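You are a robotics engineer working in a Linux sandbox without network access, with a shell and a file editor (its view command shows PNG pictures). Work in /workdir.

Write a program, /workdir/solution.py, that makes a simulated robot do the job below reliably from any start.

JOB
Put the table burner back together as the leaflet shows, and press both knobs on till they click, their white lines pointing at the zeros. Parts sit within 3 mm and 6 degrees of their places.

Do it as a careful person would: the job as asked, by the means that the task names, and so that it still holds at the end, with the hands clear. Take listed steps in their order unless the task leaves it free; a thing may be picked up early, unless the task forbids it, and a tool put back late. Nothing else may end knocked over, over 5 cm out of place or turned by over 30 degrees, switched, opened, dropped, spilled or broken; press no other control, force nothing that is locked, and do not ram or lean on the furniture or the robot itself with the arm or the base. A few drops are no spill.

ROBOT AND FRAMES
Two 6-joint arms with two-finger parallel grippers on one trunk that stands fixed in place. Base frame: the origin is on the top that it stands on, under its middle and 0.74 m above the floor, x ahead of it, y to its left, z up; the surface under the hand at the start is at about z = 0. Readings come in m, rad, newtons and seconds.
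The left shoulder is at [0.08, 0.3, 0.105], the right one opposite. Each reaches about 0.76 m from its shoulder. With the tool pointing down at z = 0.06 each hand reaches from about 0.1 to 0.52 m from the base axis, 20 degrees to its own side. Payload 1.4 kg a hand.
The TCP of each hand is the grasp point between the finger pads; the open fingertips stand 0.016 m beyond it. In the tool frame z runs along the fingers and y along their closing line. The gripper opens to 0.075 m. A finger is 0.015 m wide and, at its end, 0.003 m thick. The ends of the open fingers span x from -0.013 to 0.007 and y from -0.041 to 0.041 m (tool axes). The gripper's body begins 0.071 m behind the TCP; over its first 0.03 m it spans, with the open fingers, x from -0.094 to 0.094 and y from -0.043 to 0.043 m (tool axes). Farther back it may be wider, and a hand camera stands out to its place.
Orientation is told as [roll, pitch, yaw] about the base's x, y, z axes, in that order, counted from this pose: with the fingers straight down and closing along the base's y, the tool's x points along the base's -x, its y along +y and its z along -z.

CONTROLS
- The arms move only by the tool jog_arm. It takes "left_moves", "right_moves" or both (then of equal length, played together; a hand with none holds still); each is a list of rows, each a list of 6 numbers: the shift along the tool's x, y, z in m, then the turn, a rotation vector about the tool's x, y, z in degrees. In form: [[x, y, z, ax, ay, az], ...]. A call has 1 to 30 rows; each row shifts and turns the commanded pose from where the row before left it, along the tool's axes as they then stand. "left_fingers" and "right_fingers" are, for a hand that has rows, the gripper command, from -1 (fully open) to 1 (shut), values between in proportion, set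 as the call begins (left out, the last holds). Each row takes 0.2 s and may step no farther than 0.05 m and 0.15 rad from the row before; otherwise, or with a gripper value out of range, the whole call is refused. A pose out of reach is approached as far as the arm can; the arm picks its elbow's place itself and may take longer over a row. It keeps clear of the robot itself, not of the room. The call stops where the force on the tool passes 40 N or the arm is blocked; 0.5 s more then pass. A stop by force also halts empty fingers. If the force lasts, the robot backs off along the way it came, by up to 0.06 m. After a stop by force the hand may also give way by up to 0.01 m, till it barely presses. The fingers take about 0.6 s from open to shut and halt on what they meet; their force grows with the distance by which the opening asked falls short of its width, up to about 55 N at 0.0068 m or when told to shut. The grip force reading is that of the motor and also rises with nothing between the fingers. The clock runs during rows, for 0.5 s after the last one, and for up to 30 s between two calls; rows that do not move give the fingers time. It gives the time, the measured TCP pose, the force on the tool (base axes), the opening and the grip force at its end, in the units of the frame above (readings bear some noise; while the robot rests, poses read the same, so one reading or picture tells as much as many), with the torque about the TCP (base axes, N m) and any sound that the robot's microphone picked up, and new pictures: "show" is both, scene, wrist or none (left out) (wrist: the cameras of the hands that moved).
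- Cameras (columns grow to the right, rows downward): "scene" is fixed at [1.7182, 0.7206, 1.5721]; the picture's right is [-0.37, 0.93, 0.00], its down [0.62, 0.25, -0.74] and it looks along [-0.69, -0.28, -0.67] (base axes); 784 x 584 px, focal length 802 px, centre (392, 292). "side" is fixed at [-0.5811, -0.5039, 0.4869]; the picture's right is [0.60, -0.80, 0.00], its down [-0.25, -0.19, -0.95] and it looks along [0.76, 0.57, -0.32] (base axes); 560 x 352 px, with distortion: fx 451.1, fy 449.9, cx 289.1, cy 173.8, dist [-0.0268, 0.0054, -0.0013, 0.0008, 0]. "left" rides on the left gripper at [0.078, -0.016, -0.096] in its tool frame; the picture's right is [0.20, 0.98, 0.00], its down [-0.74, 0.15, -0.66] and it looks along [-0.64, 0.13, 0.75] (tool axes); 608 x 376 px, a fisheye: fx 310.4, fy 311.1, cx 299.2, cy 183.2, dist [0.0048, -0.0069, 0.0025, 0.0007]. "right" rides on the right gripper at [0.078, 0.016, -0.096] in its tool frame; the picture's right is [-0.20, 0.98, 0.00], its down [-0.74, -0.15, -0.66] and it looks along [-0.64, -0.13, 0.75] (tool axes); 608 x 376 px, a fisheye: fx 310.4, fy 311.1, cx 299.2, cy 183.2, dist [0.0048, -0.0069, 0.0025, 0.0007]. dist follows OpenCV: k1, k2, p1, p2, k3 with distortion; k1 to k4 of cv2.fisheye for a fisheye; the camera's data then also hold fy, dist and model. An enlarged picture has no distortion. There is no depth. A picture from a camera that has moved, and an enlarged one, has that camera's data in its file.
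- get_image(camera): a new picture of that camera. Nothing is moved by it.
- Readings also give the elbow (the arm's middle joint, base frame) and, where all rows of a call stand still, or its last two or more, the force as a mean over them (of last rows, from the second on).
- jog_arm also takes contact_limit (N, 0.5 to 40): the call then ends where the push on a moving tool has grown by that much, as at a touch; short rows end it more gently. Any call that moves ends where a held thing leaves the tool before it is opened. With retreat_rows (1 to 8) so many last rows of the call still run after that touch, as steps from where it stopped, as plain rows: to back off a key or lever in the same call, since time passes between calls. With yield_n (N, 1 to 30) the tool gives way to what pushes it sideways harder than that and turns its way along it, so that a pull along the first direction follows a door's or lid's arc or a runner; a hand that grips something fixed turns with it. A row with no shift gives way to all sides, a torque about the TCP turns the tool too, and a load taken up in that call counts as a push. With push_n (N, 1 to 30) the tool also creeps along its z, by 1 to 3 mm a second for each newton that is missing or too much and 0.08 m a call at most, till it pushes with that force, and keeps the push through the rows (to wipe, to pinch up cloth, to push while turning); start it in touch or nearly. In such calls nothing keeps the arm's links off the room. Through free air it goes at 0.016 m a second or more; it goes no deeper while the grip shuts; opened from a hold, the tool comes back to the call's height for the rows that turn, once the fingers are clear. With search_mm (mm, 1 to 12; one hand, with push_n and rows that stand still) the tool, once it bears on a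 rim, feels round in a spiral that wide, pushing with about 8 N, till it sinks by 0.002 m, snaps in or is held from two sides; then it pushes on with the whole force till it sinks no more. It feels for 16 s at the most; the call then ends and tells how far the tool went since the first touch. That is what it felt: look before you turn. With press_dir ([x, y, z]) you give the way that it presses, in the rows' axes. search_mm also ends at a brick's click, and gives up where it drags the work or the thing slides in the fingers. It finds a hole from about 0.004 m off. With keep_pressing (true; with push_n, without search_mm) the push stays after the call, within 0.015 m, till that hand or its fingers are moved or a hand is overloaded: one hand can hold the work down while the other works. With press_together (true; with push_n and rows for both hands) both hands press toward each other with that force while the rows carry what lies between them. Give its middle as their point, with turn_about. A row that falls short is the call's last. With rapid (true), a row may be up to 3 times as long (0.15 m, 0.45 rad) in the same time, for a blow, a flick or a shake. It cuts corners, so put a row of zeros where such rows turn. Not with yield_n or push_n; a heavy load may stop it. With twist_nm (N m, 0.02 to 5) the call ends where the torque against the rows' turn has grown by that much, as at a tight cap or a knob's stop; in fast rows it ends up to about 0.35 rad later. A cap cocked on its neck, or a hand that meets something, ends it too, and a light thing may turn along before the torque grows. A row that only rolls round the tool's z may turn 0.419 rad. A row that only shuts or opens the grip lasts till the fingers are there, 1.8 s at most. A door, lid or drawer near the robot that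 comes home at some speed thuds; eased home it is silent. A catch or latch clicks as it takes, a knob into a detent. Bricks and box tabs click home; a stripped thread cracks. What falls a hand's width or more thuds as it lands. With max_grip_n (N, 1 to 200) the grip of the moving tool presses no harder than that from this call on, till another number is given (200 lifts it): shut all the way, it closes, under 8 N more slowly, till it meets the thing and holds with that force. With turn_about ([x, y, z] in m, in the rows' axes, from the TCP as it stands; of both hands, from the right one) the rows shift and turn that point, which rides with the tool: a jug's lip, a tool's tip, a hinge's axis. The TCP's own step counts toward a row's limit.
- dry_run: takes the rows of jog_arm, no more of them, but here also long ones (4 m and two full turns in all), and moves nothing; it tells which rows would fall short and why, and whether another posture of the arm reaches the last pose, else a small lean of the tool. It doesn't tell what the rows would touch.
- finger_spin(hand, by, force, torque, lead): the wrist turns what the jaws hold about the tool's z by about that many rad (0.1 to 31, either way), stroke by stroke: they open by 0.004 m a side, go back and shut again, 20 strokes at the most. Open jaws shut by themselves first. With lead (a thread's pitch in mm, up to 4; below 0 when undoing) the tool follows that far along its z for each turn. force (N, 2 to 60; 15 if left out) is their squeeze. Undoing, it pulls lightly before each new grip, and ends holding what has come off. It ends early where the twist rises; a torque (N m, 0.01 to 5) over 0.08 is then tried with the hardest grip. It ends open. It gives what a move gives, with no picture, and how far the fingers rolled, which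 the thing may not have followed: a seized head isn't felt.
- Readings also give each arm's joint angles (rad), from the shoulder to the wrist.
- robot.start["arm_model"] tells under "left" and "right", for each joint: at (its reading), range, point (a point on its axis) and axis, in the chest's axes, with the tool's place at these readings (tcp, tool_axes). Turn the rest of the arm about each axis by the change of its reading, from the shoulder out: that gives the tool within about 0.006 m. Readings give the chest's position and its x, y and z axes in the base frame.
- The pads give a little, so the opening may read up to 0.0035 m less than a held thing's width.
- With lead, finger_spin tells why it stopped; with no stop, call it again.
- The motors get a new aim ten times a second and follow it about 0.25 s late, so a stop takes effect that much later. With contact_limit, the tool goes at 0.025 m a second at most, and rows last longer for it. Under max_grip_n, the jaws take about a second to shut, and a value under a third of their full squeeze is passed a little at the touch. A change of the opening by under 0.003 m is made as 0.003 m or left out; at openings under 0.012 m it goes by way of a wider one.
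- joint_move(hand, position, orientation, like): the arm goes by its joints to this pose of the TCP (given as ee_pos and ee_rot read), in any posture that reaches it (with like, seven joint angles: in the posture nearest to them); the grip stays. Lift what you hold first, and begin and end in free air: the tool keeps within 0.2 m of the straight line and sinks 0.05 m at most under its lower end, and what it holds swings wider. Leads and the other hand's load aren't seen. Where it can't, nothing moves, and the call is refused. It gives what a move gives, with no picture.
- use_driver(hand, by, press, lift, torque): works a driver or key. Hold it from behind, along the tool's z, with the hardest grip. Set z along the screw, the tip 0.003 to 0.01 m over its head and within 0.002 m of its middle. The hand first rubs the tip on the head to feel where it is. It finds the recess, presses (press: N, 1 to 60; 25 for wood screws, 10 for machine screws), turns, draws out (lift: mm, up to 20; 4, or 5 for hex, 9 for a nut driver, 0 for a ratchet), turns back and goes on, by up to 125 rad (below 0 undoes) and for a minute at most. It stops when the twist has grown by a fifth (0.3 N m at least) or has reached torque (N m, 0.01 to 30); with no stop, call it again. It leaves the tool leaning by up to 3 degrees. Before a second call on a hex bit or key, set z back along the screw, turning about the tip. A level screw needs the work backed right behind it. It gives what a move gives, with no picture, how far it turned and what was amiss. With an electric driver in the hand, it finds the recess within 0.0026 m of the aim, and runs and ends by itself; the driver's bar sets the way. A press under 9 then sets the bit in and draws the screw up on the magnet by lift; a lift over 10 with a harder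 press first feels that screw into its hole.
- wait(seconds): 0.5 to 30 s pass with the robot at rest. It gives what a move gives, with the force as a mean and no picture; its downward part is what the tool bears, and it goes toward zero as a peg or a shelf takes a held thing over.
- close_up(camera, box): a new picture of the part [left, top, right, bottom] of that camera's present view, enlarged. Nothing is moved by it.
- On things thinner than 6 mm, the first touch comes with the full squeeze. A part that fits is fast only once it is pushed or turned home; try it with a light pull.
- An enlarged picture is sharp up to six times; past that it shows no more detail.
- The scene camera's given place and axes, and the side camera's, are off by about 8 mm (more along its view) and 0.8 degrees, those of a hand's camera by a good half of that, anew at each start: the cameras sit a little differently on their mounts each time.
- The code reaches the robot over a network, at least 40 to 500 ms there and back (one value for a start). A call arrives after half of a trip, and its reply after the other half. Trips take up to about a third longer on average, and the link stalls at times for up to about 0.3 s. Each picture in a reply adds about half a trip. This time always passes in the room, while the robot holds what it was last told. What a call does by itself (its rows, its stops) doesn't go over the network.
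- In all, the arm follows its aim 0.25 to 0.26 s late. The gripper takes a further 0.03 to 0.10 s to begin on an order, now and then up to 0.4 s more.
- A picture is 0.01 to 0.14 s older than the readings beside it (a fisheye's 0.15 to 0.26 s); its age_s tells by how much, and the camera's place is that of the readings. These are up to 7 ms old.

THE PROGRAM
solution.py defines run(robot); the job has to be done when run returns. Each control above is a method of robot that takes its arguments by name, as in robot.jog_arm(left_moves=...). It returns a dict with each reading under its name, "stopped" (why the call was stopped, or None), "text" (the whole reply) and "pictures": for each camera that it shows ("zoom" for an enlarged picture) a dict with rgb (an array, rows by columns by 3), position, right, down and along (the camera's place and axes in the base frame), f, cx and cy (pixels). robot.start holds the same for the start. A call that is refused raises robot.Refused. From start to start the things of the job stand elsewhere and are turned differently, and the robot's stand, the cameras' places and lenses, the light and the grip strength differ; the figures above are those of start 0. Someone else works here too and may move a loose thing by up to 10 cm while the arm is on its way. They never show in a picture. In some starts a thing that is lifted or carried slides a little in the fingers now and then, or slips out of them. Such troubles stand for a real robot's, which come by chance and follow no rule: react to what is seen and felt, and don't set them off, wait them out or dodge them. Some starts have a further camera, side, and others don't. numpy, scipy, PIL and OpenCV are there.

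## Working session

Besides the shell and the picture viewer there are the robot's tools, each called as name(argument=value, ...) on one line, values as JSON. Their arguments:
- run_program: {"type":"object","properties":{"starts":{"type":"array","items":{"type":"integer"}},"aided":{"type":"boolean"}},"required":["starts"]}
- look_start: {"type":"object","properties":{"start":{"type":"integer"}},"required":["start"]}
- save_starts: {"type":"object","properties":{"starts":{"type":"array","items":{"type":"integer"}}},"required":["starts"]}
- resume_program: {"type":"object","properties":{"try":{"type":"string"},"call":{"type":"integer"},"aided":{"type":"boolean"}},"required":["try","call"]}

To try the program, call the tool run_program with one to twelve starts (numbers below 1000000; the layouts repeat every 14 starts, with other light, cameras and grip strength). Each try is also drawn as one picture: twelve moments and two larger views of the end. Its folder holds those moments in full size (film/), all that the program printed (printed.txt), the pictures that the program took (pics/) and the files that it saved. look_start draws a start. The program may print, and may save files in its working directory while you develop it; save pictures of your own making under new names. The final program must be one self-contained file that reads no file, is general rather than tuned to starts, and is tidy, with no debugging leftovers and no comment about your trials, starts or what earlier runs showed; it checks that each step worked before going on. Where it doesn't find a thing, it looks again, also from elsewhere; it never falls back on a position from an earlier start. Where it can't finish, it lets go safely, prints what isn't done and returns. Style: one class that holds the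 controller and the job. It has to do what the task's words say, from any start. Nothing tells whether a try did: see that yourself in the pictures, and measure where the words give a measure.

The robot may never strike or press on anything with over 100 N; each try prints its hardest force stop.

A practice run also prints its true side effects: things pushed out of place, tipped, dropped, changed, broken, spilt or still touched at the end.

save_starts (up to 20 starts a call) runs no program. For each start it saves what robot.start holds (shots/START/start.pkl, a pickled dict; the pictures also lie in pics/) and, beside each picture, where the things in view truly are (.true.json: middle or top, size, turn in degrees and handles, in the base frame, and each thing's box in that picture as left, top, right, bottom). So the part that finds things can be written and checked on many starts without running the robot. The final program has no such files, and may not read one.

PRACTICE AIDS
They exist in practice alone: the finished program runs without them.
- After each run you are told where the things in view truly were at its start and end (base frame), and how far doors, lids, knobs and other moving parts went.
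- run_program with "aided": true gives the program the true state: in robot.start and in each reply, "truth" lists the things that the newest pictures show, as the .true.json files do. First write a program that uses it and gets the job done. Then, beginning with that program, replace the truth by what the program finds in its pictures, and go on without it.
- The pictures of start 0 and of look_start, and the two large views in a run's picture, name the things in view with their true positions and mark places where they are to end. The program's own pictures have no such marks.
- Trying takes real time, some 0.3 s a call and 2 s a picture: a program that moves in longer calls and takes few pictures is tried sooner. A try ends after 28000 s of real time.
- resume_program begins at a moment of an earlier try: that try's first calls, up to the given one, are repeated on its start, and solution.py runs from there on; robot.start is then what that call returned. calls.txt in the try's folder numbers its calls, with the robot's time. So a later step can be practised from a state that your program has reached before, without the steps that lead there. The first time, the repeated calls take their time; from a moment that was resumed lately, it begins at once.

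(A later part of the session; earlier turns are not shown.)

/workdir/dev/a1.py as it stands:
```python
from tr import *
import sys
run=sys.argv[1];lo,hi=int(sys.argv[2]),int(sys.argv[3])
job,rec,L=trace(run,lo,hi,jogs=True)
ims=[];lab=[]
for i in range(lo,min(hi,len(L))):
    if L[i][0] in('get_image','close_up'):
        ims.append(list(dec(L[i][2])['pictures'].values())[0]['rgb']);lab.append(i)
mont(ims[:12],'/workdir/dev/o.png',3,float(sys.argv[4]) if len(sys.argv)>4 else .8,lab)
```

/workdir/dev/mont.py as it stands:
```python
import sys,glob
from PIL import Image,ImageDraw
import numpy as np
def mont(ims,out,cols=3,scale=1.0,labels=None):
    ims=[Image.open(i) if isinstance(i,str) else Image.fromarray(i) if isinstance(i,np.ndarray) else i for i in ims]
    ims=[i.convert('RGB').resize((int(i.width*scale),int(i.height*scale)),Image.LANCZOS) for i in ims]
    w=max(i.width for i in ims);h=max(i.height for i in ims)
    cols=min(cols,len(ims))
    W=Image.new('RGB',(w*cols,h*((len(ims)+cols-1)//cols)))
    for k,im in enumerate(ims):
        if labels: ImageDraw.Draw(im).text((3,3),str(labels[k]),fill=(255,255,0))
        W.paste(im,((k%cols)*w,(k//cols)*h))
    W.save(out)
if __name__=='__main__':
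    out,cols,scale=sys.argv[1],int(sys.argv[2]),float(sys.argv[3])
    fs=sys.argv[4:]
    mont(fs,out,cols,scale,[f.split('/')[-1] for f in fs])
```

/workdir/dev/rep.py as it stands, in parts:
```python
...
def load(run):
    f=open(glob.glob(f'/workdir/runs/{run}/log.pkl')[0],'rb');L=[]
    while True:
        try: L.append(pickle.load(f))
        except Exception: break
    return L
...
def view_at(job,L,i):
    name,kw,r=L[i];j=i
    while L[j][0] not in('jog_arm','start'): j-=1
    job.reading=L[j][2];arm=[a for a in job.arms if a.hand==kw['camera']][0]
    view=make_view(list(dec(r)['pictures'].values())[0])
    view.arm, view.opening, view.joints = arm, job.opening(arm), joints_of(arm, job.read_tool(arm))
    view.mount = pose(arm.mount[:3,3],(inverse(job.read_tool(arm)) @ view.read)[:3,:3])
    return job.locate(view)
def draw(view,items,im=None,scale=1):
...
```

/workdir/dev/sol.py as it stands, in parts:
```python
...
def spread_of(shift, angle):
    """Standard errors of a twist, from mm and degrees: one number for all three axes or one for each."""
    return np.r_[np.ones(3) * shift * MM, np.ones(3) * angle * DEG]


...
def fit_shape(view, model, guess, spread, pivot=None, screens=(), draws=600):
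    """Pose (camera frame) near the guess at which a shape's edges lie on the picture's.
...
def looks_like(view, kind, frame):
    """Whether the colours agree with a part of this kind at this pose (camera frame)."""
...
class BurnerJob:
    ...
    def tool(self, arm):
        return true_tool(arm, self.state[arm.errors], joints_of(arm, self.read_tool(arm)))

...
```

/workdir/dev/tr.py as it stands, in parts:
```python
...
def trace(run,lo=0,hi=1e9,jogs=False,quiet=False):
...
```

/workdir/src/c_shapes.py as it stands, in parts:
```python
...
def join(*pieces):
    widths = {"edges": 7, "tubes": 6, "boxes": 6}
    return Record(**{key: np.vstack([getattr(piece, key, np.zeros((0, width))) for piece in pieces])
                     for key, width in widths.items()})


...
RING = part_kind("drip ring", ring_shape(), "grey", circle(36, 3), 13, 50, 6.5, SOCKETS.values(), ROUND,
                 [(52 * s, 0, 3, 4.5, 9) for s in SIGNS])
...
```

View /workdir/dev/o.png

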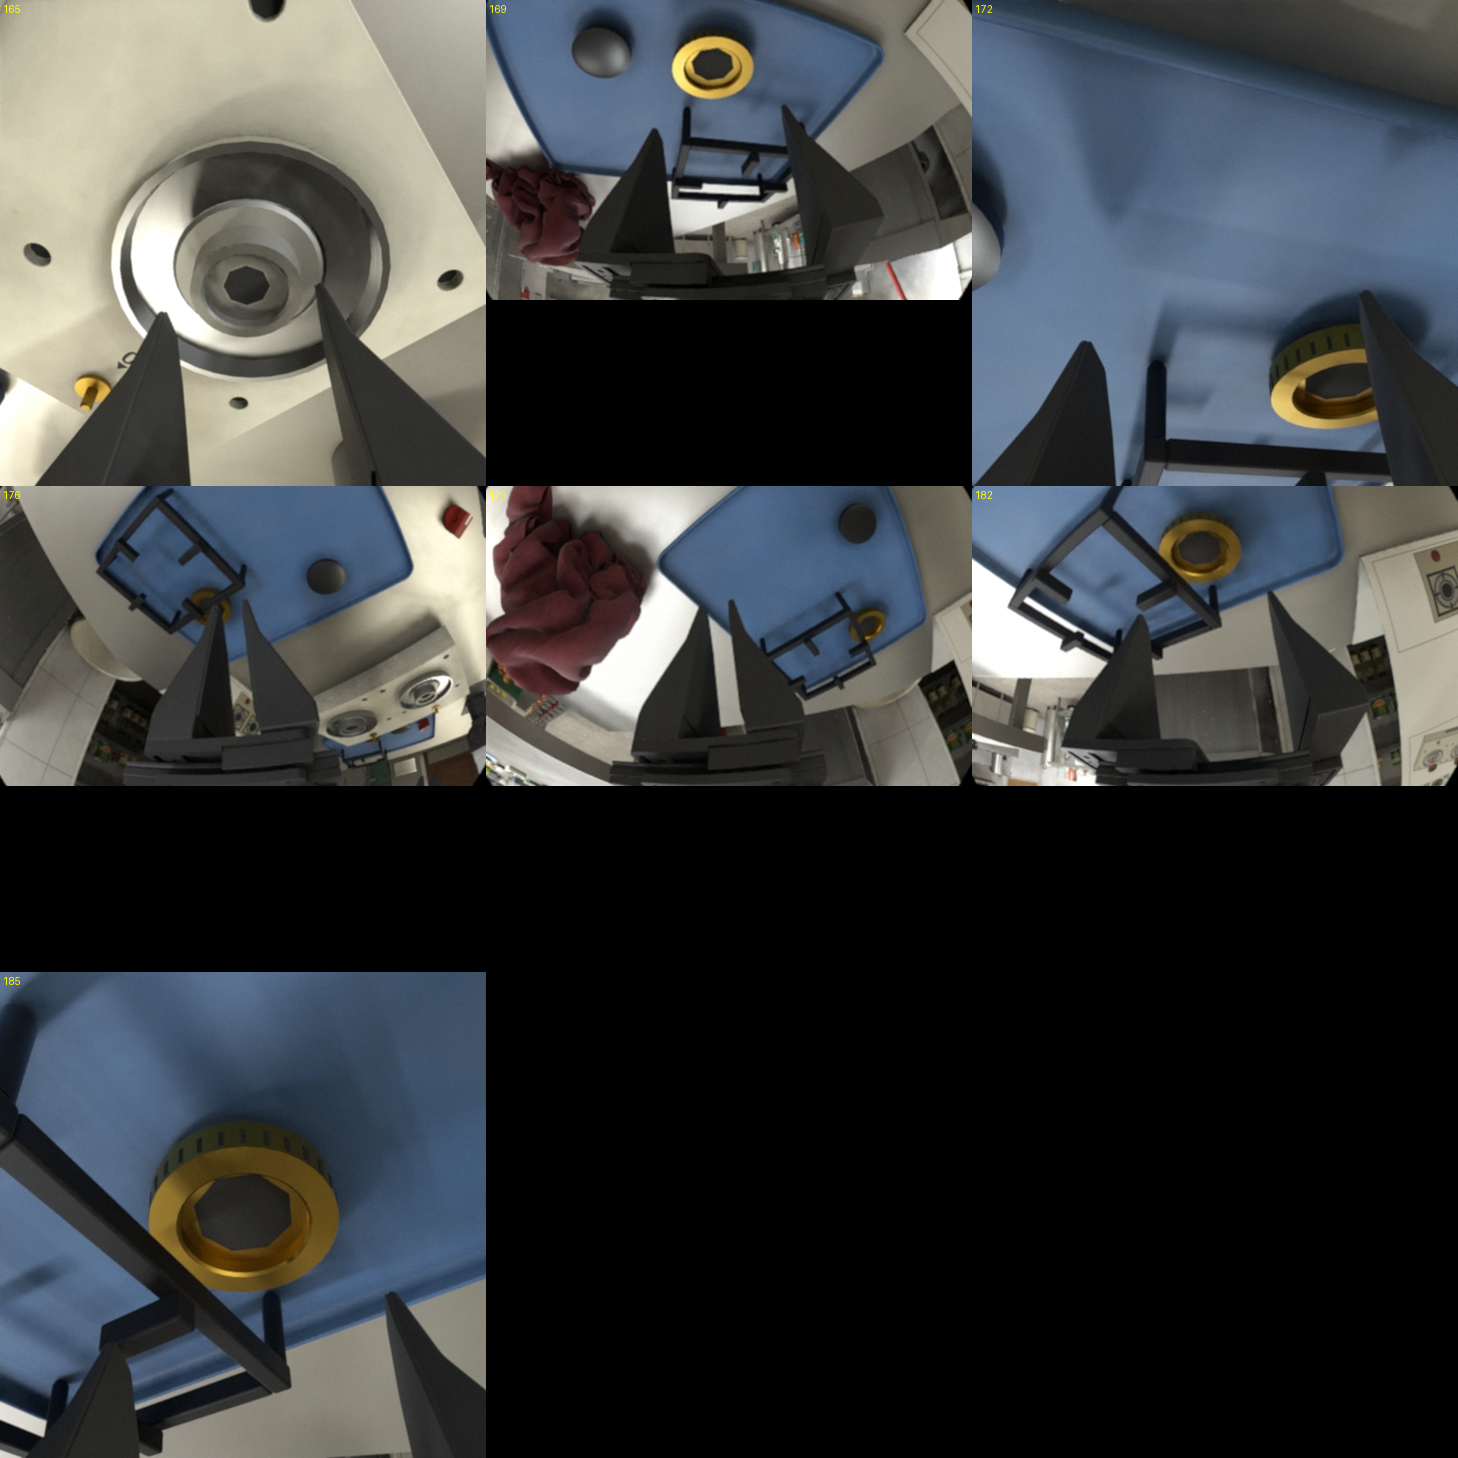

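```bash
cd /workdir/dev; python a1.py 010_start3 70 128 .6 | cut -c1-200; python - <<'EOF'
from rep import *
L=load('010_start3')
for i in range(70,130):
    for t in L[i][2].get('truth',[]) or []:
        if t['name']=='drip ring' and t['centre'][1]>0.1: print(i,{k:v for k,v in t.items() if k not in('name','box')})
EOF
```

```text
70     jog 13  [238.0 -446.4 154.9] F [3.0, -1.2, 1.1] op 0.0139 0.0  
71     jog 2  [235.7 -448.2 155.4] F [0.1, 0.6, 0.4] op 0.0139 0.0  
72     jog 10  [214.4 472.9 94.2] F [1.0, 1.0, 1.1] op 0.0184 0.1  
73     jog 3  [212.2 472.8 86.3] F [0.0, 0.4, 0.2] op 0.0184 0.1  
74   aim 0.74 [0.0 0.1 -0.3] z 3.5
75     jog 4  [214.8 470.3 49.0] F [-0.7, -0.2, 0.8] op 0.0184 0.0  
76 PRINT 76 Setback: the drip ring isn't where it was seen before.
77     jog 4  [214.2 472.2 95.7] F [-0.1, -1.2, -0.8] op 0.0184 0.0  
78     jog 30  [321.6 399.4 133.7] F [-0.9, -1.2, -2.3] op 0.0143 0.1  
79     jog 12  [355.3 352.0 167.8] F [-0.4, 0.3, -0.6] op 0.0143 0.0  
80     jog 2  [355.5 352.0 168.1] F [0.8, 0.7, 0.8] op 0.0143 0.1  
82     jog 12  [250.9 389.6 160.4] F [1.6, 0.8, 1.0] op 0.0143 0.0  
83     jog 2  [249.5 388.2 160.0] F [1.7, 0.9, 0.4] op 0.0143 0.1  
84 PLAN drip ring left cost 0.7 w3  [ 50 222  24   0   0  25] [-28 374  70   0   0 104] t 146.2
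85     jog 8  [203.8 468.2 96.0] F [0.1, 0.2, 0.4] op 0.0184 0.0  
86     jog 3  [203.3 468.3 86.4] F [1.6, 1.9, 1.0] op 0.0184 0.1  
87   aim 0.73 [0.1 0.1 -0.2] z 3.5
88     jog 4  [203.9 468.7 49.8] F [0.7, 0.7, 0.5] op 0.0184 0.1  
89   aim 0.74 [-0.5 -0.6 0.6] z 4.1
90     jog 1  [203.5 468.9 41.9] F [-0.4, 0.2, 1.1] op 0.0184 0.1  
91     jog 4 {'contact_limit': 9} [203.0 468.8 25.2] F [-1.0, 0.0, 0.4] op 0.0184 0.1  
92     jog 2  [204.5 466.2 25.4] F [-0.2, 1.6, 4.6] op 0.002 50.3  
92   picked None opening 0.002
93     jog 7  [204.4 467.8 98.4] F [0.3, 0.5, -1.2] op 0.0014 50.0  
94     jog 21  [389.5 123.7 102.9] F [-2.3, 1.2, -1.7] op 0.0014 50.2  
95     jog 3  [390.7 125.5 96.9] F [-0.2, -0.1, -0.5] op 0.0014 49.6  
96 PRINT 96 Setback: the drip ring can't be made out in the hand.
97     jog 1  [390.3 125.9 99.0] F [-0.3, 0.6, -1.4] op 0.0014 50.6  
98     jog 21  [204.5 469.6 100.0] F [1.2, 1.4, -0.1] op 0.0014 50.1  
99     jog 3  [202.9 468.6 90.3] F [-0.5, -0.2, 0.7] op 0.0014 49.8  
101     jog 5  [201.5 467.6 39.9] F [0.7, 2.3, -0.4] op 0.0014 50.0  
102     jog 5 {'contact_limit': 9} [201.8 467.4 24.7] F [-0.5, 0.1, 0.4] op 0.0014 49.8 stopped in row 5 (left hand): the force on the tool changed by as much as was asked; the commanded pose now li 
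103     jog 2 {'contact_limit': 9} [201.4 466.2 24.6] F [-2.0, -1.6, -0.3] op 0.0014 50.5 stopped in row 2 (left hand): the force on the tool changed by as much as was asked; the commanded pose now li
104     jog 2  [201.6 466.7 24.6] F [0.6, 1.5, 0.5] op 0.0112 0.0  
105     jog 4  [201.4 466.2 49.1] F [-0.2, 0.4, -0.9] op 0.0112 0.0  
105 PLAN drip ring left cost 0.7 w3  [ 50 220  25   0   0  26] [-28 374  70   0   0 104] t 185.7
106     jog 5  [201.3 465.8 96.6] F [0.1, 0.2, -1.9] op 0.0112 0.1  
107     jog 3  [203.1 468.2 97.0] F [-1.2, 0.7, 0.1] op 0.0184 0.0  
108     jog 3  [201.9 466.6 85.9] F [-0.5, 0.1, 1.0] op 0.0184 0.1  
109   aim 0.72 [0.1 0.1 -0.2] z 3.2
110     jog 4  [203.0 469.6 48.7] F [-0.9, -0.6, -0.1] op 0.0184 0.1  
111   aim 0.73 [-0.1 -0.5 0.9] z 4.1
112     jog 1  [203.3 469.4 42.9] F [0.7, -0.2, 1.4] op 0.0184 0.1  
113     jog 4 {'contact_limit': 9} [201.9 467.6 24.7] F [1.1, 0.2, 2.2] op 0.0184 0.0  
114     jog 2  [203.4 465.7 25.0] F [-0.3, 1.2, 4.2] op 0.0014 50.5  
114   picked None opening 0.0014
115 PRINT 115 Setback: the drip ring slipped out of the left hand.
116     jog 1  [203.7 466.7 94.8] F [-0.1, 0.9, -1.5] op 0.0 36.7  
117     jog 5  [222.7 432.6 150.7] F [-0.3, -0.5, -1.4] op 0.0751 0.0  
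118     jog 2  [224.6 431.3 151.2] F [-0.1, -0.2, -0.5] op 0.0751 0.1  
119 PLAN drip ring left cost 0.7 w3  [ 52 223  24   0   0  23] [-28 374  70   0   0 104] t 204.6
120     jog 5  [198.5 473.1 95.6] F [0.5, 1.1, 0.7] op 0.0173 0.1  
121     jog 3  [198.6 476.0 87.1] F [0.8, 1.0, 1.6] op 0.0173 0.1  
122   aim 0.74 [0.0 0.1 -0.1] z 3.6
123     jog 4  [197.3 477.5 50.6] F [0.3, -0.9, 0.4] op 0.0173 0.0  
124   aim 0.73 [-0.7 -0.6 0.8] z 4.3
125     jog 1  [195.4 475.5 41.6] F [1.5, 0.2, 0.5] op 0.0173 0.1  
126     jog 4 {'contact_limit': 9} [195.7 475.2 32.2] F [-0.6, -0.1, 0.4] op 0.0173 0.0 stopped in row 4 (left hand): the force on the tool changed by as much as was asked; the commanded pose now li 
127     jog 2 {'contact_limit': 9} [195.9 475.0 32.1] F [-0.6, 0.9, 1.3] op 0.0173 0.0 stopped in row 2 (left hand): the force on the tool changed by as much as was asked; the commanded pose now li 
127 PRINT 127 Setback: the fingers met something over the drip ring.
127 PLAN drip ring left cost 0.7 w3  [ 52 222  25   0   0  23] [-28 374  70   0   0 104] t 218.7
128     jog 6  [196.5 473.6 94.5] F [-0.5, -0.4, -1.1] op 0.0173 0.2  
70 {'centre': [0.269, 0.478, 0.011], 'size': [0.102, 0.102, 0.013], 'yaw': -86.0, 'tilt': 0, 'foot_top_z': [0.004, 0.017]}
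71 {'centre': [0.269, 0.478, 0.011], 'size': [0.102, 0.102, 0.013], 'yaw': -86.0, 'tilt': 0, 'foot_top_z': [0.004, 0.017]}
72 {'centre': [0.269, 0.478, 0.011], 'size': [0.102, 0.102, 0.013], 'yaw': -86.0, 'tilt': 0, 'foot_top_z': [0.004, 0.017]}
73 {'centre': [0.269, 0.478, 0.011], 'size': [0.102, 0.102, 0.013], 'yaw': -86.0, 'tilt': 0, 'foot_top_z': [0.004, 0.017]}
74 {'centre': [0.269, 0.478, 0.011], 'size': [0.102, 0.102, 0.013], 'yaw': -86.0, 'tilt': 0, 'foot_top_z': [0.004, 0.017]}
75 {'centre': [0.257, 0.45, 0.011], 'size': [0.102, 0.102, 0.013], 'yaw': -86.0, 'tilt': 0, 'foot_top_z': [0.004, 0.017]}
76 {'centre': [0.257, 0.45, 0.011], 'size': [0.102, 0.102, 0.013], 'yaw': -86.0, 'tilt': 0, 'foot_top_z': [0.004, 0.017]}
77 {'centre': [0.257, 0.45, 0.011], 'size': [0.102, 0.102, 0.013], 'yaw': -86.0, 'tilt': 0, 'foot_top_z': [0.004, 0.017]}
78 {'centre': [0.257, 0.45, 0.011], 'size': [0.102, 0.102, 0.013], 'yaw': -86.0, 'tilt': 0, 'foot_top_z': [0.004, 0.017]}
79 {'centre': [0.257, 0.45, 0.011], 'size': [0.102, 0.102, 0.013], 'yaw': -86.0, 'tilt': 0, 'foot_top_z': [0.004, 0.017]}
80 {'centre': [0.257, 0.45, 0.011], 'size': [0.102, 0.102, 0.013], 'yaw': -86.0, 'tilt': 0, 'foot_top_z': [0.004, 0.017]}
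81 {'centre': [0.257, 0.45, 0.011], 'size': [0.102, 0.102, 0.013], 'yaw': -86.0, 'tilt': 0, 'foot_top_z': [0.004, 0.017]}
82 {'centre': [0.257, 0.45, 0.011], 'size': [0.102, 0.102, 0.013], 'yaw': -86.0, 'tilt': 0, 'foot_top_z': [0.004, 0.017]}
83 {'centre': [0.257, 0.45, 0.011], 'size': [0.102, 0.102, 0.013], 'yaw': -86.0, 'tilt': 0, 'foot_top_z': [0.004, 0.017]}
84 {'centre': [0.257, 0.45, 0.011], 'size': [0.102, 0.102, 0.013], 'yaw': -86.0, 'tilt': 0, 'foot_top_z': [0.004, 0.017]}
85 {'centre': [0.257, 0.45, 0.011], 'size': [0.102, 0.102, 0.013], 'yaw': -86.0, 'tilt': 0, 'foot_top_z': [0.004, 0.017]}
86 {'centre': [0.257, 0.45, 0.011], 'size': [0.102, 0.102, 0.013], 'yaw': -86.0, 'tilt': 0, 'foot_top_z': [0.004, 0.017]}
87 {'centre': [0.257, 0.45, 0.011], 'size': [0.102, 0.102, 0.013], 'yaw': -86.0, 'tilt': 0, 'foot_top_z': [0.004, 0.017]}
88 {'centre': [0.257, 0.45, 0.011], 'size': [0.102, 0.102, 0.013], 'yaw': -86.0, 'tilt': 0, 'foot_top_z': [0.004, 0.017]}
89 {'centre': [0.257, 0.45, 0.011], 'size': [0.102, 0.102, 0.013], 'yaw': -86.0, 'tilt': 0, 'foot_top_z': [0.004, 0.017]}
90 {'centre': [0.257, 0.45, 0.011], 'size': [0.102, 0.102, 0.013], 'yaw': -86.0, 'tilt': 0, 'foot_top_z': [0.004, 0.017]}
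91 {'centre': [0.257, 0.45, 0.011], 'size': [0.102, 0.102, 0.013], 'yaw': -86.0, 'tilt': 0, 'foot_top_z': [0.004, 0.017]}
92 {'centre': [0.26, 0.451, 0.011], 'size': [0.102, 0.102, 0.013], 'yaw': -80.0, 'tilt': 1, 'foot_top_z': [0.004, 0.018]}
93 {'centre': [0.258, 0.456, 0.077], 'size': [0.102, 0.102, 0.013], 'yaw': -79.0, 'tilt': 8, 'foot_top_z': [0.061, 0.093]}
94 {'centre': [0.439, 0.113, 0.083], 'size': [0.102, 0.102, 0.013], 'yaw': -78.0, 'tilt': 9, 'foot_top_z': [0.066, 0.1]}
95 {'centre': [0.44, 0.114, 0.077], 'size': [0.102, 0.102, 0.013], 'yaw': -77.0, 'tilt': 9, 'foot_top_z': [0.06, 0.094]}
96 {'centre': [0.44, 0.114, 0.077], 'size': [0.102, 0.102, 0.013], 'yaw': -77.0, 'tilt': 9, 'foot_top_z': [0.06, 0.094]}
97 {'centre': [0.439, 0.114, 0.078], 'size': [0.102, 0.102, 0.013], 'yaw': -77.0, 'tilt': 9, 'foot_top_z': [0.061, 0.096]}
98 {'centre': [0.258, 0.458, 0.078], 'size': [0.102, 0.102, 0.013], 'yaw': -79.0, 'tilt': 8, 'foot_top_z': [0.062, 0.094]}
99 {'centre': [0.256, 0.457, 0.069], 'size': [0.102, 0.102, 0.013], 'yaw': -79.0, 'tilt': 8, 'foot_top_z': [0.052, 0.085]}
100 {'centre': [0.256, 0.457, 0.069], 'size': [0.102, 0.102, 0.013], 'yaw': -79.0, 'tilt': 8, 'foot_top_z': [0.052, 0.085]}
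101 {'centre': [0.257, 0.451, 0.026], 'size': [0.102, 0.102, 0.013], 'yaw': -83.0, 'tilt': 1, 'foot_top_z': [0.018, 0.033]}
102 {'centre': [0.257, 0.451, 0.011], 'size': [0.102, 0.102, 0.013], 'yaw': -83.0, 'tilt': 1, 'foot_top_z': [0.004, 0.019]}
103 {'centre': [0.257, 0.45, 0.011], 'size': [0.102, 0.102, 0.013], 'yaw': -83.0, 'tilt': 1, 'foot_top_z': [0.004, 0.019]}
104 {'centre': [0.257, 0.45, 0.011], 'size': [0.102, 0.102, 0.013], 'yaw': -83.0, 'tilt': 0, 'foot_top_z': [0.004, 0.017]}
105 {'centre': [0.257, 0.45, 0.011], 'size': [0.102, 0.102, 0.013], 'yaw': -83.0, 'tilt': 0, 'foot_top_z': [0.004, 0.017]}
106 {'centre': [0.257, 0.45, 0.011], 'size': [0.102, 0.102, 0.013], 'yaw': -83.0, 'tilt': 0, 'foot_top_z': [0.004, 0.017]}
107 {'centre': [0.257, 0.45, 0.011], 'size': [0.102, 0.102, 0.013], 'yaw': -83.0, 'tilt': 0, 'foot_top_z': [0.004, 0.017]}
108 {'centre': [0.257, 0.45, 0.011], 'size': [0.102, 0.102, 0.013], 'yaw': -83.0, 'tilt': 0, 'foot_top_z': [0.004, 0.017]}
109 {'centre': [0.257, 0.45, 0.011], 'size': [0.102, 0.102, 0.013], 'yaw': -83.0, 'tilt': 0, 'foot_top_z': [0.004, 0.017]}
110 {'centre': [0.257, 0.45, 0.011], 'size': [0.102, 0.102, 0.013], 'yaw': -83.0, 'tilt': 0, 'foot_top_z': [0.004, 0.017]}
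111 {'centre': [0.257, 0.45, 0.011], 'size': [0.102, 0.102, 0.013], 'yaw': -83.0, 'tilt': 0, 'foot_top_z': [0.004, 0.017]}
112 {'centre': [0.257, 0.45, 0.011], 'size': [0.102, 0.102, 0.013], 'yaw': -83.0, 'tilt': 0, 'foot_top_z': [0.004, 0.017]}
113 {'centre': [0.257, 0.45, 0.011], 'size': [0.102, 0.102, 0.013], 'yaw': -83.0, 'tilt': 0, 'foot_top_z': [0.004, 0.017]}
114 {'centre': [0.259, 0.453, 0.011], 'size': [0.102, 0.102, 0.013], 'yaw': -76.0, 'tilt': 0, 'foot_top_z': [0.004, 0.018]}
115 {'centre': [0.252, 0.456, 0.011], 'size': [0.102, 0.102, 0.013], 'yaw': -76.0, 'tilt': 0, 'foot_top_z': [0.004, 0.017]}
116 {'centre': [0.252, 0.456, 0.011], 'size': [0.102, 0.102, 0.013], 'yaw': -76.0, 'tilt': 0, 'foot_top_z': [0.004, 0.017]}
117 {'centre': [0.252, 0.456, 0.011], 'size': [0.102, 0.102, 0.013], 'yaw': -76.0, 'tilt': 0, 'foot_top_z': [0.004, 0.017]}
118 {'centre': [0.252, 0.456, 0.011], 'size': [0.102, 0.102, 0.013], 'yaw': -76.0, 'tilt': 0, 'foot_top_z': [0.004, 0.017]}
119 {'centre': [0.252, 0.456, 0.011], 'size': [0.102, 0.102, 0.013], 'yaw': -76.0, 'tilt': 0, 'foot_top_z': [0.004, 0.017]}
120 {'centre': [0.252, 0.456, 0.011], 'size': [0.102, 0.102, 0.013], 'yaw': -76.0, 'tilt': 0, 'foot_top_z': [0.004, 0.017]}
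121 {'centre': [0.252, 0.456, 0.011], 'size': [0.102, 0.102, 0.013], 'yaw': -76.0, 'tilt': 0, 'foot_top_z': [0.004, 0.017]}
122 {'centre': [0.252, 0.456, 0.011], 'size': [0.102, 0.102, 0.013], 'yaw': -76.0, 'tilt': 0, 'foot_top_z': [0.004, 0.017]}
123 {'centre': [0.252, 0.456, 0.011], 'size': [0.102, 0.102, 0.013], 'yaw': -76.0, 'tilt': 0, 'foot_top_z': [0.004, 0.017]}
124 {'centre': [0.252, 0.456, 0.011], 'size': [0.102, 0.102, 0.013], 'yaw': -76.0, 'tilt': 0, 'foot_top_z': [0.004, 0.017]}
125 {'centre': [0.252, 0.456, 0.011], 'size': [0.102, 0.102, 0.013], 'yaw': -76.0, 'tilt': 0, 'foot_top_z': [0.004, 0.017]}
126 {'centre': [0.252, 0.456, 0.011], 'size': [0.102, 0.102, 0.013], 'yaw': -76.0, 'tilt': 0, 'foot_top_z': [0.004, 0.017]}
127 {'centre': [0.252, 0.456, 0.011], 'size': [0.102, 0.102, 0.013], 'yaw': -76.0, 'tilt': 0, 'foot_top_z': [0.004, 0.017]}
128 {'centre': [0.252, 0.456, 0.011], 'size': [0.102, 0.102, 0.013], 'yaw': -76.0, 'tilt': 0, 'foot_top_z': [0.004, 0.017]}
129 {'centre': [0.252, 0.456, 0.011], 'size': [0.102, 0.102, 0.013], 'yaw': -76.0, 'tilt': 0, 'foot_top_z': [0.004, 0.017]}
```

View /workdir/dev/o.png

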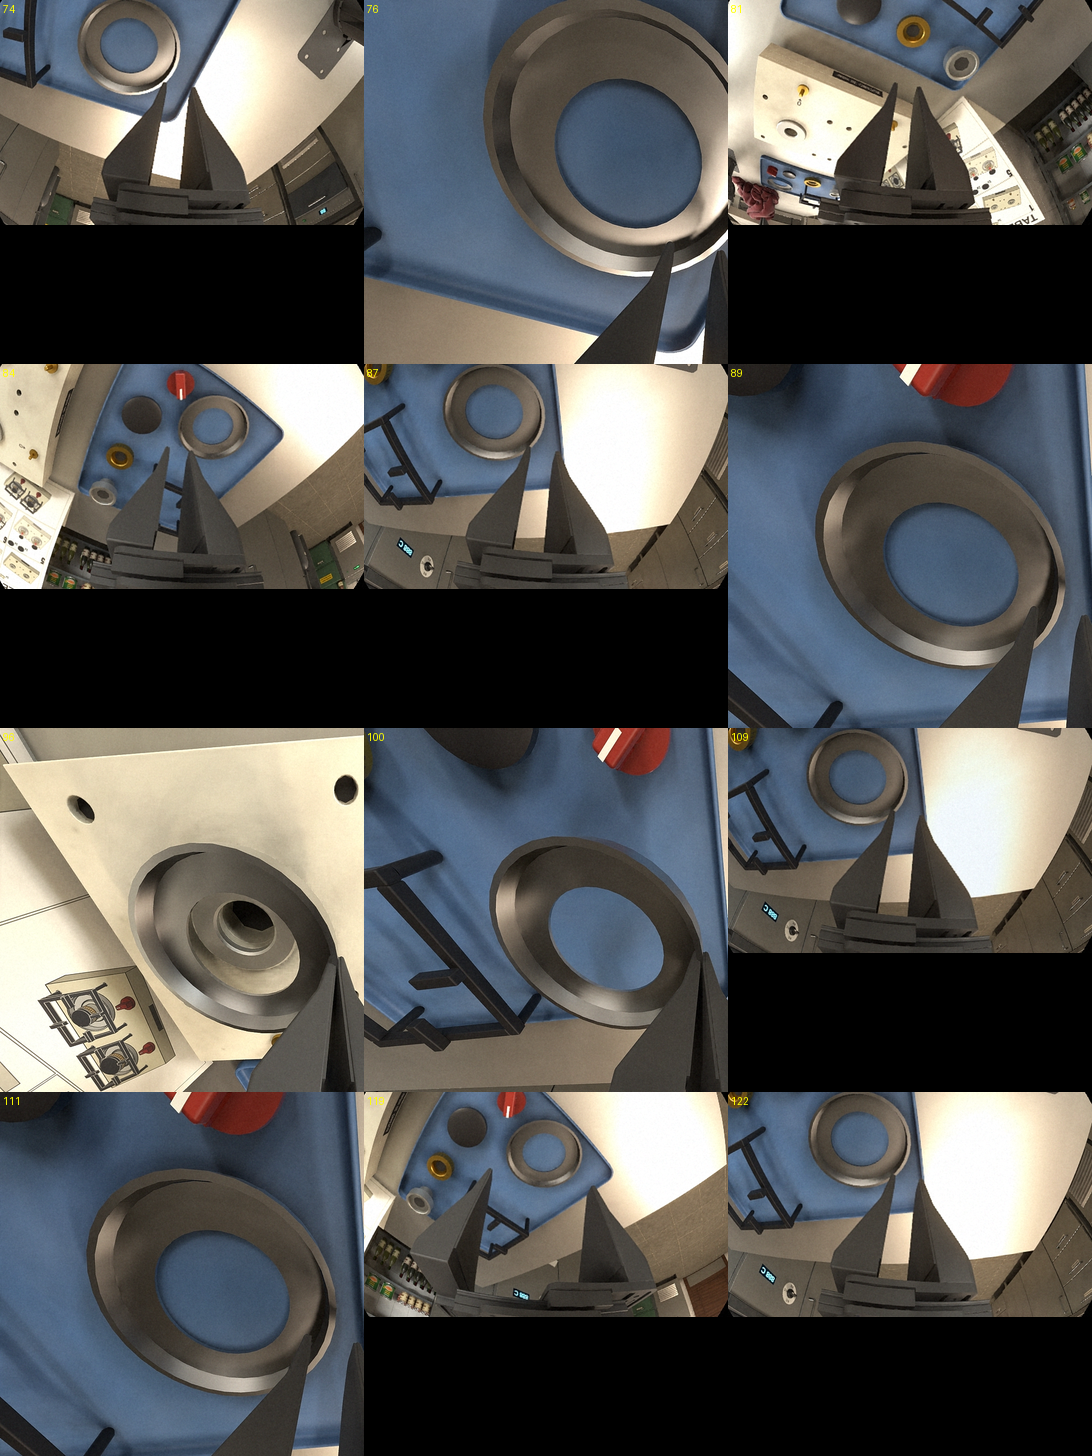

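```bash
cd /workdir/dev; cat > a2.py <<'EOF'
from tr import *
import tr
run='010_start3'
job,rec,L=trace(run,0,95,quiet=True)
arm=job.arms[0]
v=view_at(job,L,96)
ims=[]
for spread in (spread_of(2, 2.5), spread_of(5, 9)):
    fit = fit_shape(v, RING.shape, v.tool @ arm.hold, spread, v.tool)
    print(fit.score,fit.count,fit.twist/U,looks_like(v,RING,fit.pose))
    ims.append(draw(v,[(RING.shape,fit.pose,(0,255,0)),(RING.shape,v.tool@arm.hold,(255,0,0))]))
mont(ims,'o.png',2)
EOF
python a2.py
```

```text
0.43321656664231334 229 [-1.81  2.38 -1.32 -7.37  0.11 -2.83] True
0.42311203564105737 228 [ -1.83  -1.5    0.31 -10.62  -2.22  -5.08] True
```

View /workdir/dev/o.png

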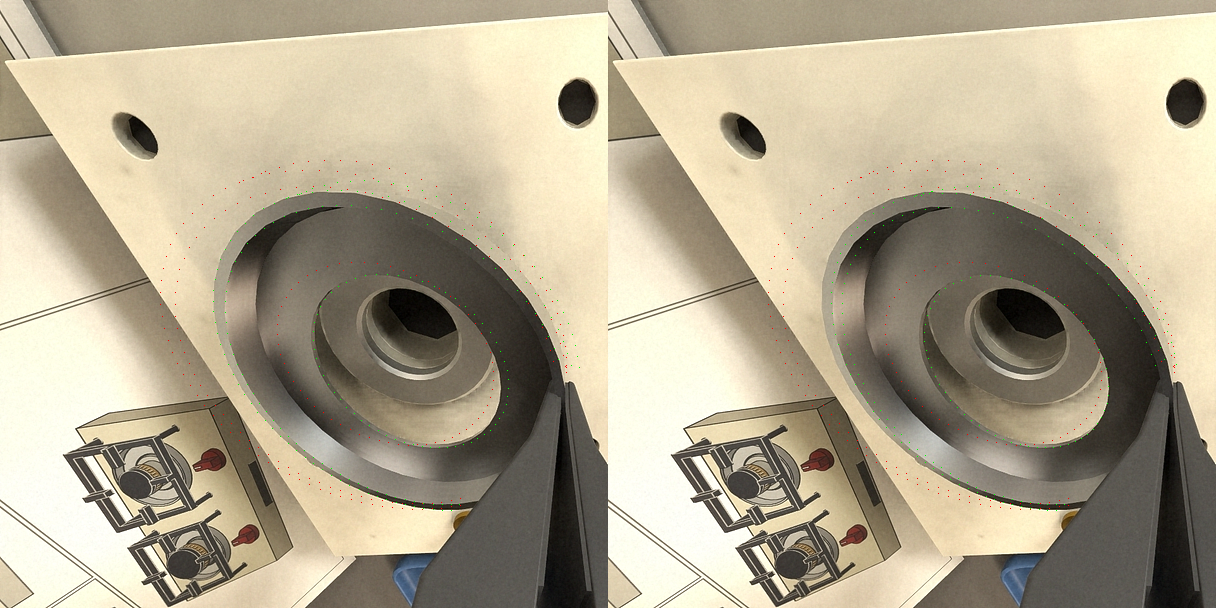

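```bash
cd /workdir/dev; (python a1.py 010_start7 255 285 .7 | cut -c1-200; cp o.png o7.png) ; python - <<'EOF'
from rep import *
L=load('010_start7');last=None
for i in range(262,275):
    for t in L[i][2].get('truth',[]) or []:
        if t['name']=='pan support' and t['centre'][1]<0:
            s={k:v for k,v in t.items() if k not in('name','box','size')}
            if s!=last: print(i,s)
            last=s
print(L[269][2]['text'][:1200])
EOF
```

```text
255     jog 2  [239.0 -132.2 96.8] F [0.2, 0.0, 0.6] op 0.0548 0.0  
256     jog 4  [239.1 -132.5 120.7] F [-0.6, 0.0, -0.4] op 0.0548 0.1  
257    burner 0.72/298 d[-0.2 0.1 0.0]
257   inspect small burner cap 0.7 [0.4 0.3 -0.7 0.3 -0.0 -0.0]
257 PLAN pan support right cost 0.9 w28  [-23 355  64   0   0 -67] [ 32 246 103   0   0   8] t 443.1
258     jog 1  [239.0 -132.1 127.0] F [0.0, -0.9, -0.8] op 0.0548 0.1  
259     jog 30  [390.6 -366.5 125.9] F [-3.1, 1.3, -1.8] op 0.0429 0.0  
260     jog 6  [388.6 -435.5 126.0] F [-1.5, 0.9, -1.1] op 0.0429 0.1  
261     jog 4  [387.5 -436.7 103.5] F [1.5, 0.0, 0.7] op 0.0429 0.1  
262   aim 0.66 [0.0 0.1 0.1] z 4.0
263     jog 2  [388.6 -437.2 91.1] F [0.2, -0.4, 0.5] op 0.0429 0.0  
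264   aim 0.63 [0.1 -0.0 -0.5] z 3.5
265     jog 1  [388.3 -437.2 81.9] F [2.6, -1.6, 0.6] op 0.0429 0.0  
266     jog 4 {'contact_limit': 9} [388.6 -438.2 63.7] F [1.6, -1.1, 0.6] op 0.0429 0.0  
267     jog 2  [388.7 -438.1 63.6] F [-0.7, 1.8, 0.9] op 0.0287 55.9  
267   picked None opening 0.0287
268     jog 9  [386.2 -439.5 168.5] F [-0.5, 0.1, -4.2] op 0.0287 56.2  
269 PRINT 269 Setback: the pan support slipped out of the right hand.
270     jog 4  [264.7 -181.7 150.2] F [2.2, 1.1, 0.9] op 0.0745 0.2  
271     jog 2  [265.0 -180.6 150.4] F [-0.4, -0.4, -1.2] op 0.0745 0.1  
273     jog 12  [356.9 -351.3 166.9] F [3.4, 0.6, 1.9] op 0.0139 0.0  
274     jog 2  [355.8 -352.4 167.2] F [0.9, 0.2, 0.3] op 0.0139 0.0  
276     jog 12  [250.9 -388.4 161.9] F [2.0, -0.2, 0.2] op 0.0139 0.0  
277     jog 2  [249.4 -388.8 159.1] F [1.9, -0.7, 2.0] op 0.0139 0.0  
279     jog 12  [358.7 -274.8 168.4] F [2.6, -0.3, 2.1] op 0.0139 0.0  
280     jog 2  [359.0 -274.1 168.2] F [-1.6, -0.2, -0.8] op 0.0139 0.1  
282     jog 9  [306.2 -126.9 166.6] F [3.5, 0.4, 0.7] op 0.0139 0.0  
283     jog 2  [306.7 -127.7 167.6] F [0.1, -0.6, -0.1] op 0.0139 0.2  
285     jog 20  [237.2 -448.4 156.7] F [0.1, 0.0, 0.1] op 0.0139 0.1  
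262 {'centre': [0.45, -0.442, 0.031], 'yaw': -90.0, 'tilt': 0, 'foot_top_z': [0.004, 0.058]}
268 {'centre': [0.447, -0.445, 0.136], 'yaw': -90.0, 'tilt': 2, 'foot_top_z': [0.106, 0.166]}
269 {'centre': [0.356, -0.176, 0.052], 'yaw': 6.0, 'tilt': 26, 'foot_top_z': [-0.001, 0.104]}
270 {'centre': [0.356, -0.177, 0.052], 'yaw': 6.0, 'tilt': 26, 'foot_top_z': [-0.001, 0.104]}
time: 472.7
left_ee_pos: [0.2514, 0.4563, 0.1567]
left_ee_rot: [-0.017, -0.046, 0.702]
left_contact_force: [-1.3, 0.2, 1.1]
left_moment: [-0.01, 0.02, -0.03]
left_opening: 0.0667
left_finger_force: 0.1
left_joint angles: [-0.696, 0.037, 0.0, 1.656, 1.403, 1.555, 0.005]
left_elbow: [0.0829, 0.319, 0.3689]
right_ee_pos: [0.3286, -0.2046, 0.1751]
right_ee_rot: [-0.012, -0.084, 0.194]
right_contact_force: [-1.9, -1.7, -1.0]
right_moment: [0.0, 0.0, -0.04]
right_opening: 0.0
right_finger_force: 42.8
right_joint angles: [0.333, 0.161, 0.0, 1.44, 1.459, 1.593, 0.138]
right_elbow: [0.119, -0.28, 0.3661]
right joints allow a turn about the tool's z of: [1.92, -2.269]
chest position: [-0.0, -0.0001, 0.1049]
chest axes: [[1.0, 0.0, 0.0], [0.0, 1.0, 0.0], [0.0, 0.0, 1.0]]
stopped in row 24 (right hand): the held thing left the tool; the commanded pose is now the measured one
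```

View /workdir/dev/o7.png

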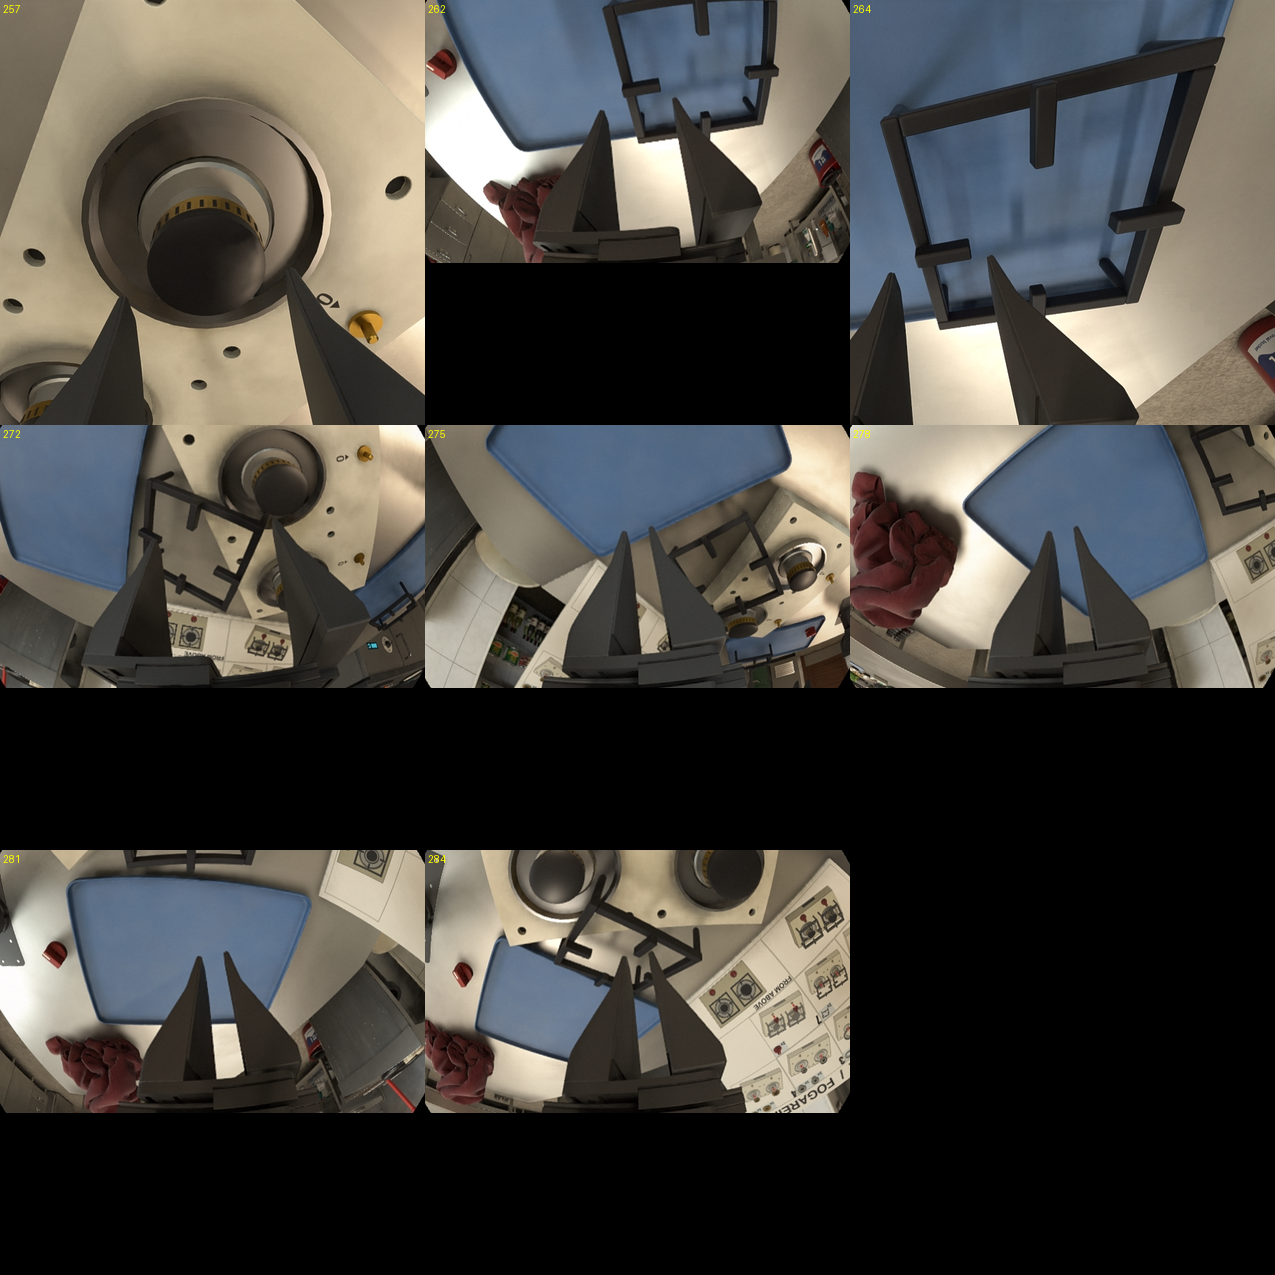

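```bash
cd /workdir/dev; cat > a3.py <<'EOF'
from rep import *
import sys,os
name=sys.argv[1]
for run in sorted(os.listdir('/workdir/runs')):
    if not any(run.startswith(p) for p in sys.argv[2:]): continue
    L=load(run)
    for h in('left','right'):
        seq=[]
        for i,(n,kw,r) in enumerate(L):
            if n!='jog_arm' or h+'_moves' not in kw: continue
            held=r[h+'_finger_force']>20
            T=[t for t in r.get('truth') or [] if name in t['name'] and np.linalg.norm(np.subtract(t['centre'],r[h+'_ee_pos']))<(.095 if name in('support','ring') else .035)]
            w={'support':(.025,.032),'ring':(0.0005,.004)}.get(name,(.005,.07))
            if held and T and w[0]<r[h+'_opening']<w[1]: seq.append((i,r['time'],T[0]['tilt'],r[h+'_opening'],r[h+'_finger_force']))
            else:
                if len(seq)>=1: print(run,h,seq[0][0],f'F{seq[0][4]:.0f}',' '.join(f'{t-seq[0][1]:.0f}s:{k}/{o*1000:.1f}' for _,t,k,o,_ in seq[:7]),'LOST %.0fs'%(r['time']-seq[0][1]) if 'left the tool' in r['text'] else '')
                seq=[]
EOF
python a3.py support 009 010; python a3.py ring 008 009 010; grep -c "left the tool" ../runs/0{08,09,10}*/calls.txt
```

```text
009_start13 left 383 F60 0s:0/28.6 LOST 2s
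009_start13 right 356 F60 0s:0/28.6 3s:1/28.6 7s:2/28.6 9s:1/28.6 11s:0/28.6 12s:0/28.6 13s:0/28.6 
009_start2 left 317 F58 0s:0/28.8 2s:4/28.8 7s:3/28.8 9s:1/28.8 10s:0/28.8 11s:0/28.8 12s:0/28.8 
009_start2 right 344 F58 0s:0/28.8 3s:1/28.8 6s:3/28.8 8s:1/28.8 9s:0/28.8 10s:0/28.8 11s:0/28.8 
010_start0 left 368 F55 0s:0/28.6 2s:1/28.6 8s:1/28.6 10s:0/28.6 12s:1/28.6 14s:1/28.6 15s:1/28.6 
010_start0 right 391 F55 0s:0/28.6 2s:1/28.6 6s:2/28.6 8s:1/28.6 10s:0/28.6 11s:0/28.6 13s:0/28.6 
010_start13 left 382 F60 0s:0/28.6 2s:1/28.6 7s:2/28.6 8s:1/28.6 10s:0/28.6 11s:0/28.6 12s:0/28.6 
010_start13 right 358 F60 0s:0/28.6 3s:1/28.6 7s:2/28.6 9s:1/28.6 11s:0/28.6 13s:0/28.6 14s:0/28.6 
010_start5 left 309 F53 0s:0/28.8 2s:1/28.8 6s:1/28.8 7s:0/28.8 8s:0/28.8 10s:0/28.8 10s:0/28.8 
010_start5 right 284 F53 0s:0/28.6 2s:1/28.6 6s:1/28.6 7s:1/28.6 8s:0/28.6 10s:0/28.6 11s:0/28.6 
010_start6 left 282 F57 0s:0/28.8 3s:1/28.8 6s:1/28.8 8s:1/28.8 11s:0/28.8 12s:0/28.8 13s:0/28.8 
010_start6 right 308 F57 0s:0/28.8 LOST 2s
010_start6 right 320 F57 0s:0/28.8 3s:4/28.8 8s:2/28.8 10s:1/28.8 12s:0/28.8 13s:0/28.8 14s:0/28.8 
010_start7 right 267 F56 0s:0/28.7 3s:2/28.7 LOST 8s
010_start9 left 309 F56 0s:0/28.6 3s:2/28.6 7s:2/28.5 9s:2/28.5 10s:0/28.5 12s:0/28.5 13s:0/28.5 
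010_start9 right 337 F56 0s:0/28.6 2s:2/28.6 6s:1/28.6 7s:0/28.6 9s:0/28.6 10s:0/28.6 11s:0/28.6 
009_start13 left 108 F60 0s:0/3.1 2s:8/2.3 8s:9/2.3 10s:8/2.3 11s:0/2.3 12s:0/2.3 14s:0/2.3 
009_start13 right 139 F60 0s:0/2.9 2s:8/2.3 7s:8/2.3 8s:8/2.3 10s:0/2.3 12s:0/2.3 13s:0/2.3 
009_start2 left 127 F58 0s:0/1.3 
009_start2 right 99 F58 0s:0/3.0 2s:7/2.2 6s:9/2.2 7s:8/2.2 9s:0/2.2 10s:0/2.2 11s:0/2.2 
010_start0 left 82 F55 0s:0/3.1 2s:9/2.4 8s:10/2.0 9s:10/2.0 12s:5/1.3 13s:4/1.3 15s:0/1.3 
010_start0 right 109 F55 0s:0/3.3 2s:7/2.6 7s:9/2.6 8s:9/2.6 11s:0/2.6 12s:0/2.6 14s:1/2.6 
010_start1 left 98 F59 0s:0/1.0 
010_start1 right 72 F58 0s:0/3.5 2s:8/2.8 8s:9/2.8 9s:9/2.8 11s:0/2.8 12s:0/2.8 14s:0/2.8 
010_start13 left 82 F60 0s:0/3.1 2s:8/2.3 8s:8/2.3 10s:9/2.3 12s:0/2.3 13s:0/2.3 14s:0/2.3 
010_start13 right 108 F60 0s:0/2.9 2s:8/2.1 7s:9/2.1 8s:9/2.1 10s:1/2.1 12s:0/2.1 13s:0/2.1 
010_start3 left 92 F50 0s:1/2.0 2s:8/1.4 7s:9/1.4 9s:9/1.4 10s:9/1.4 15s:8/1.4 16s:8/1.4 
010_start3 left 114 F50 0s:0/1.4 LOST 2s
010_start5 left 99 F53 0s:0/1.3 
010_start5 right 72 F52 0s:0/3.4 2s:8/2.6 7s:9/2.6 8s:9/2.6 10s:1/2.6 11s:0/2.6 12s:0/2.6 
010_start6 left 77 F57 0s:0/1.5 2s:9/0.9 7s:8/0.9 8s:8/0.9 10s:0/0.9 12s:0/0.9 13s:0/0.9 
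010_start6 right 103 F57 0s:0/1.2 2s:8/0.9 8s:9/0.6 10s:8/0.6 12s:1/0.6 13s:0/0.6 14s:0/0.6 
010_start7 left 104 F56 0s:0/2.6 2s:8/2.0 8s:9/2.0 9s:9/2.0 11s:0/2.0 13s:0/2.0 14s:0/2.0 
010_start7 right 80 F56 0s:0/1.2 
010_start9 left 105 F55 0s:0/1.4 2s:6/1.3 7s:8/1.3 8s:8/1.3 10s:0/1.3 11s:0/1.3 12s:0/1.3 
010_start9 right 77 F56 0s:0/3.0 2s:9/2.4 8s:9/2.4 9s:9/2.4 10s:1/2.4 12s:1/2.4 13s:1/2.4 
../runs/008_start1/calls.txt:0
../runs/008_start4/calls.txt:0
../runs/008_start9/calls.txt:0
../runs/009_start13/calls.txt:0
../runs/009_start2/calls.txt:0
../runs/010_start0/calls.txt:0
../runs/010_start1/calls.txt:0
../runs/010_start13/calls.txt:0
../runs/010_start3/calls.txt:0
../runs/010_start5/calls.txt:0
../runs/010_start6/calls.txt:0
../runs/010_start7/calls.txt:0
../runs/010_start9/calls.txt:0
```

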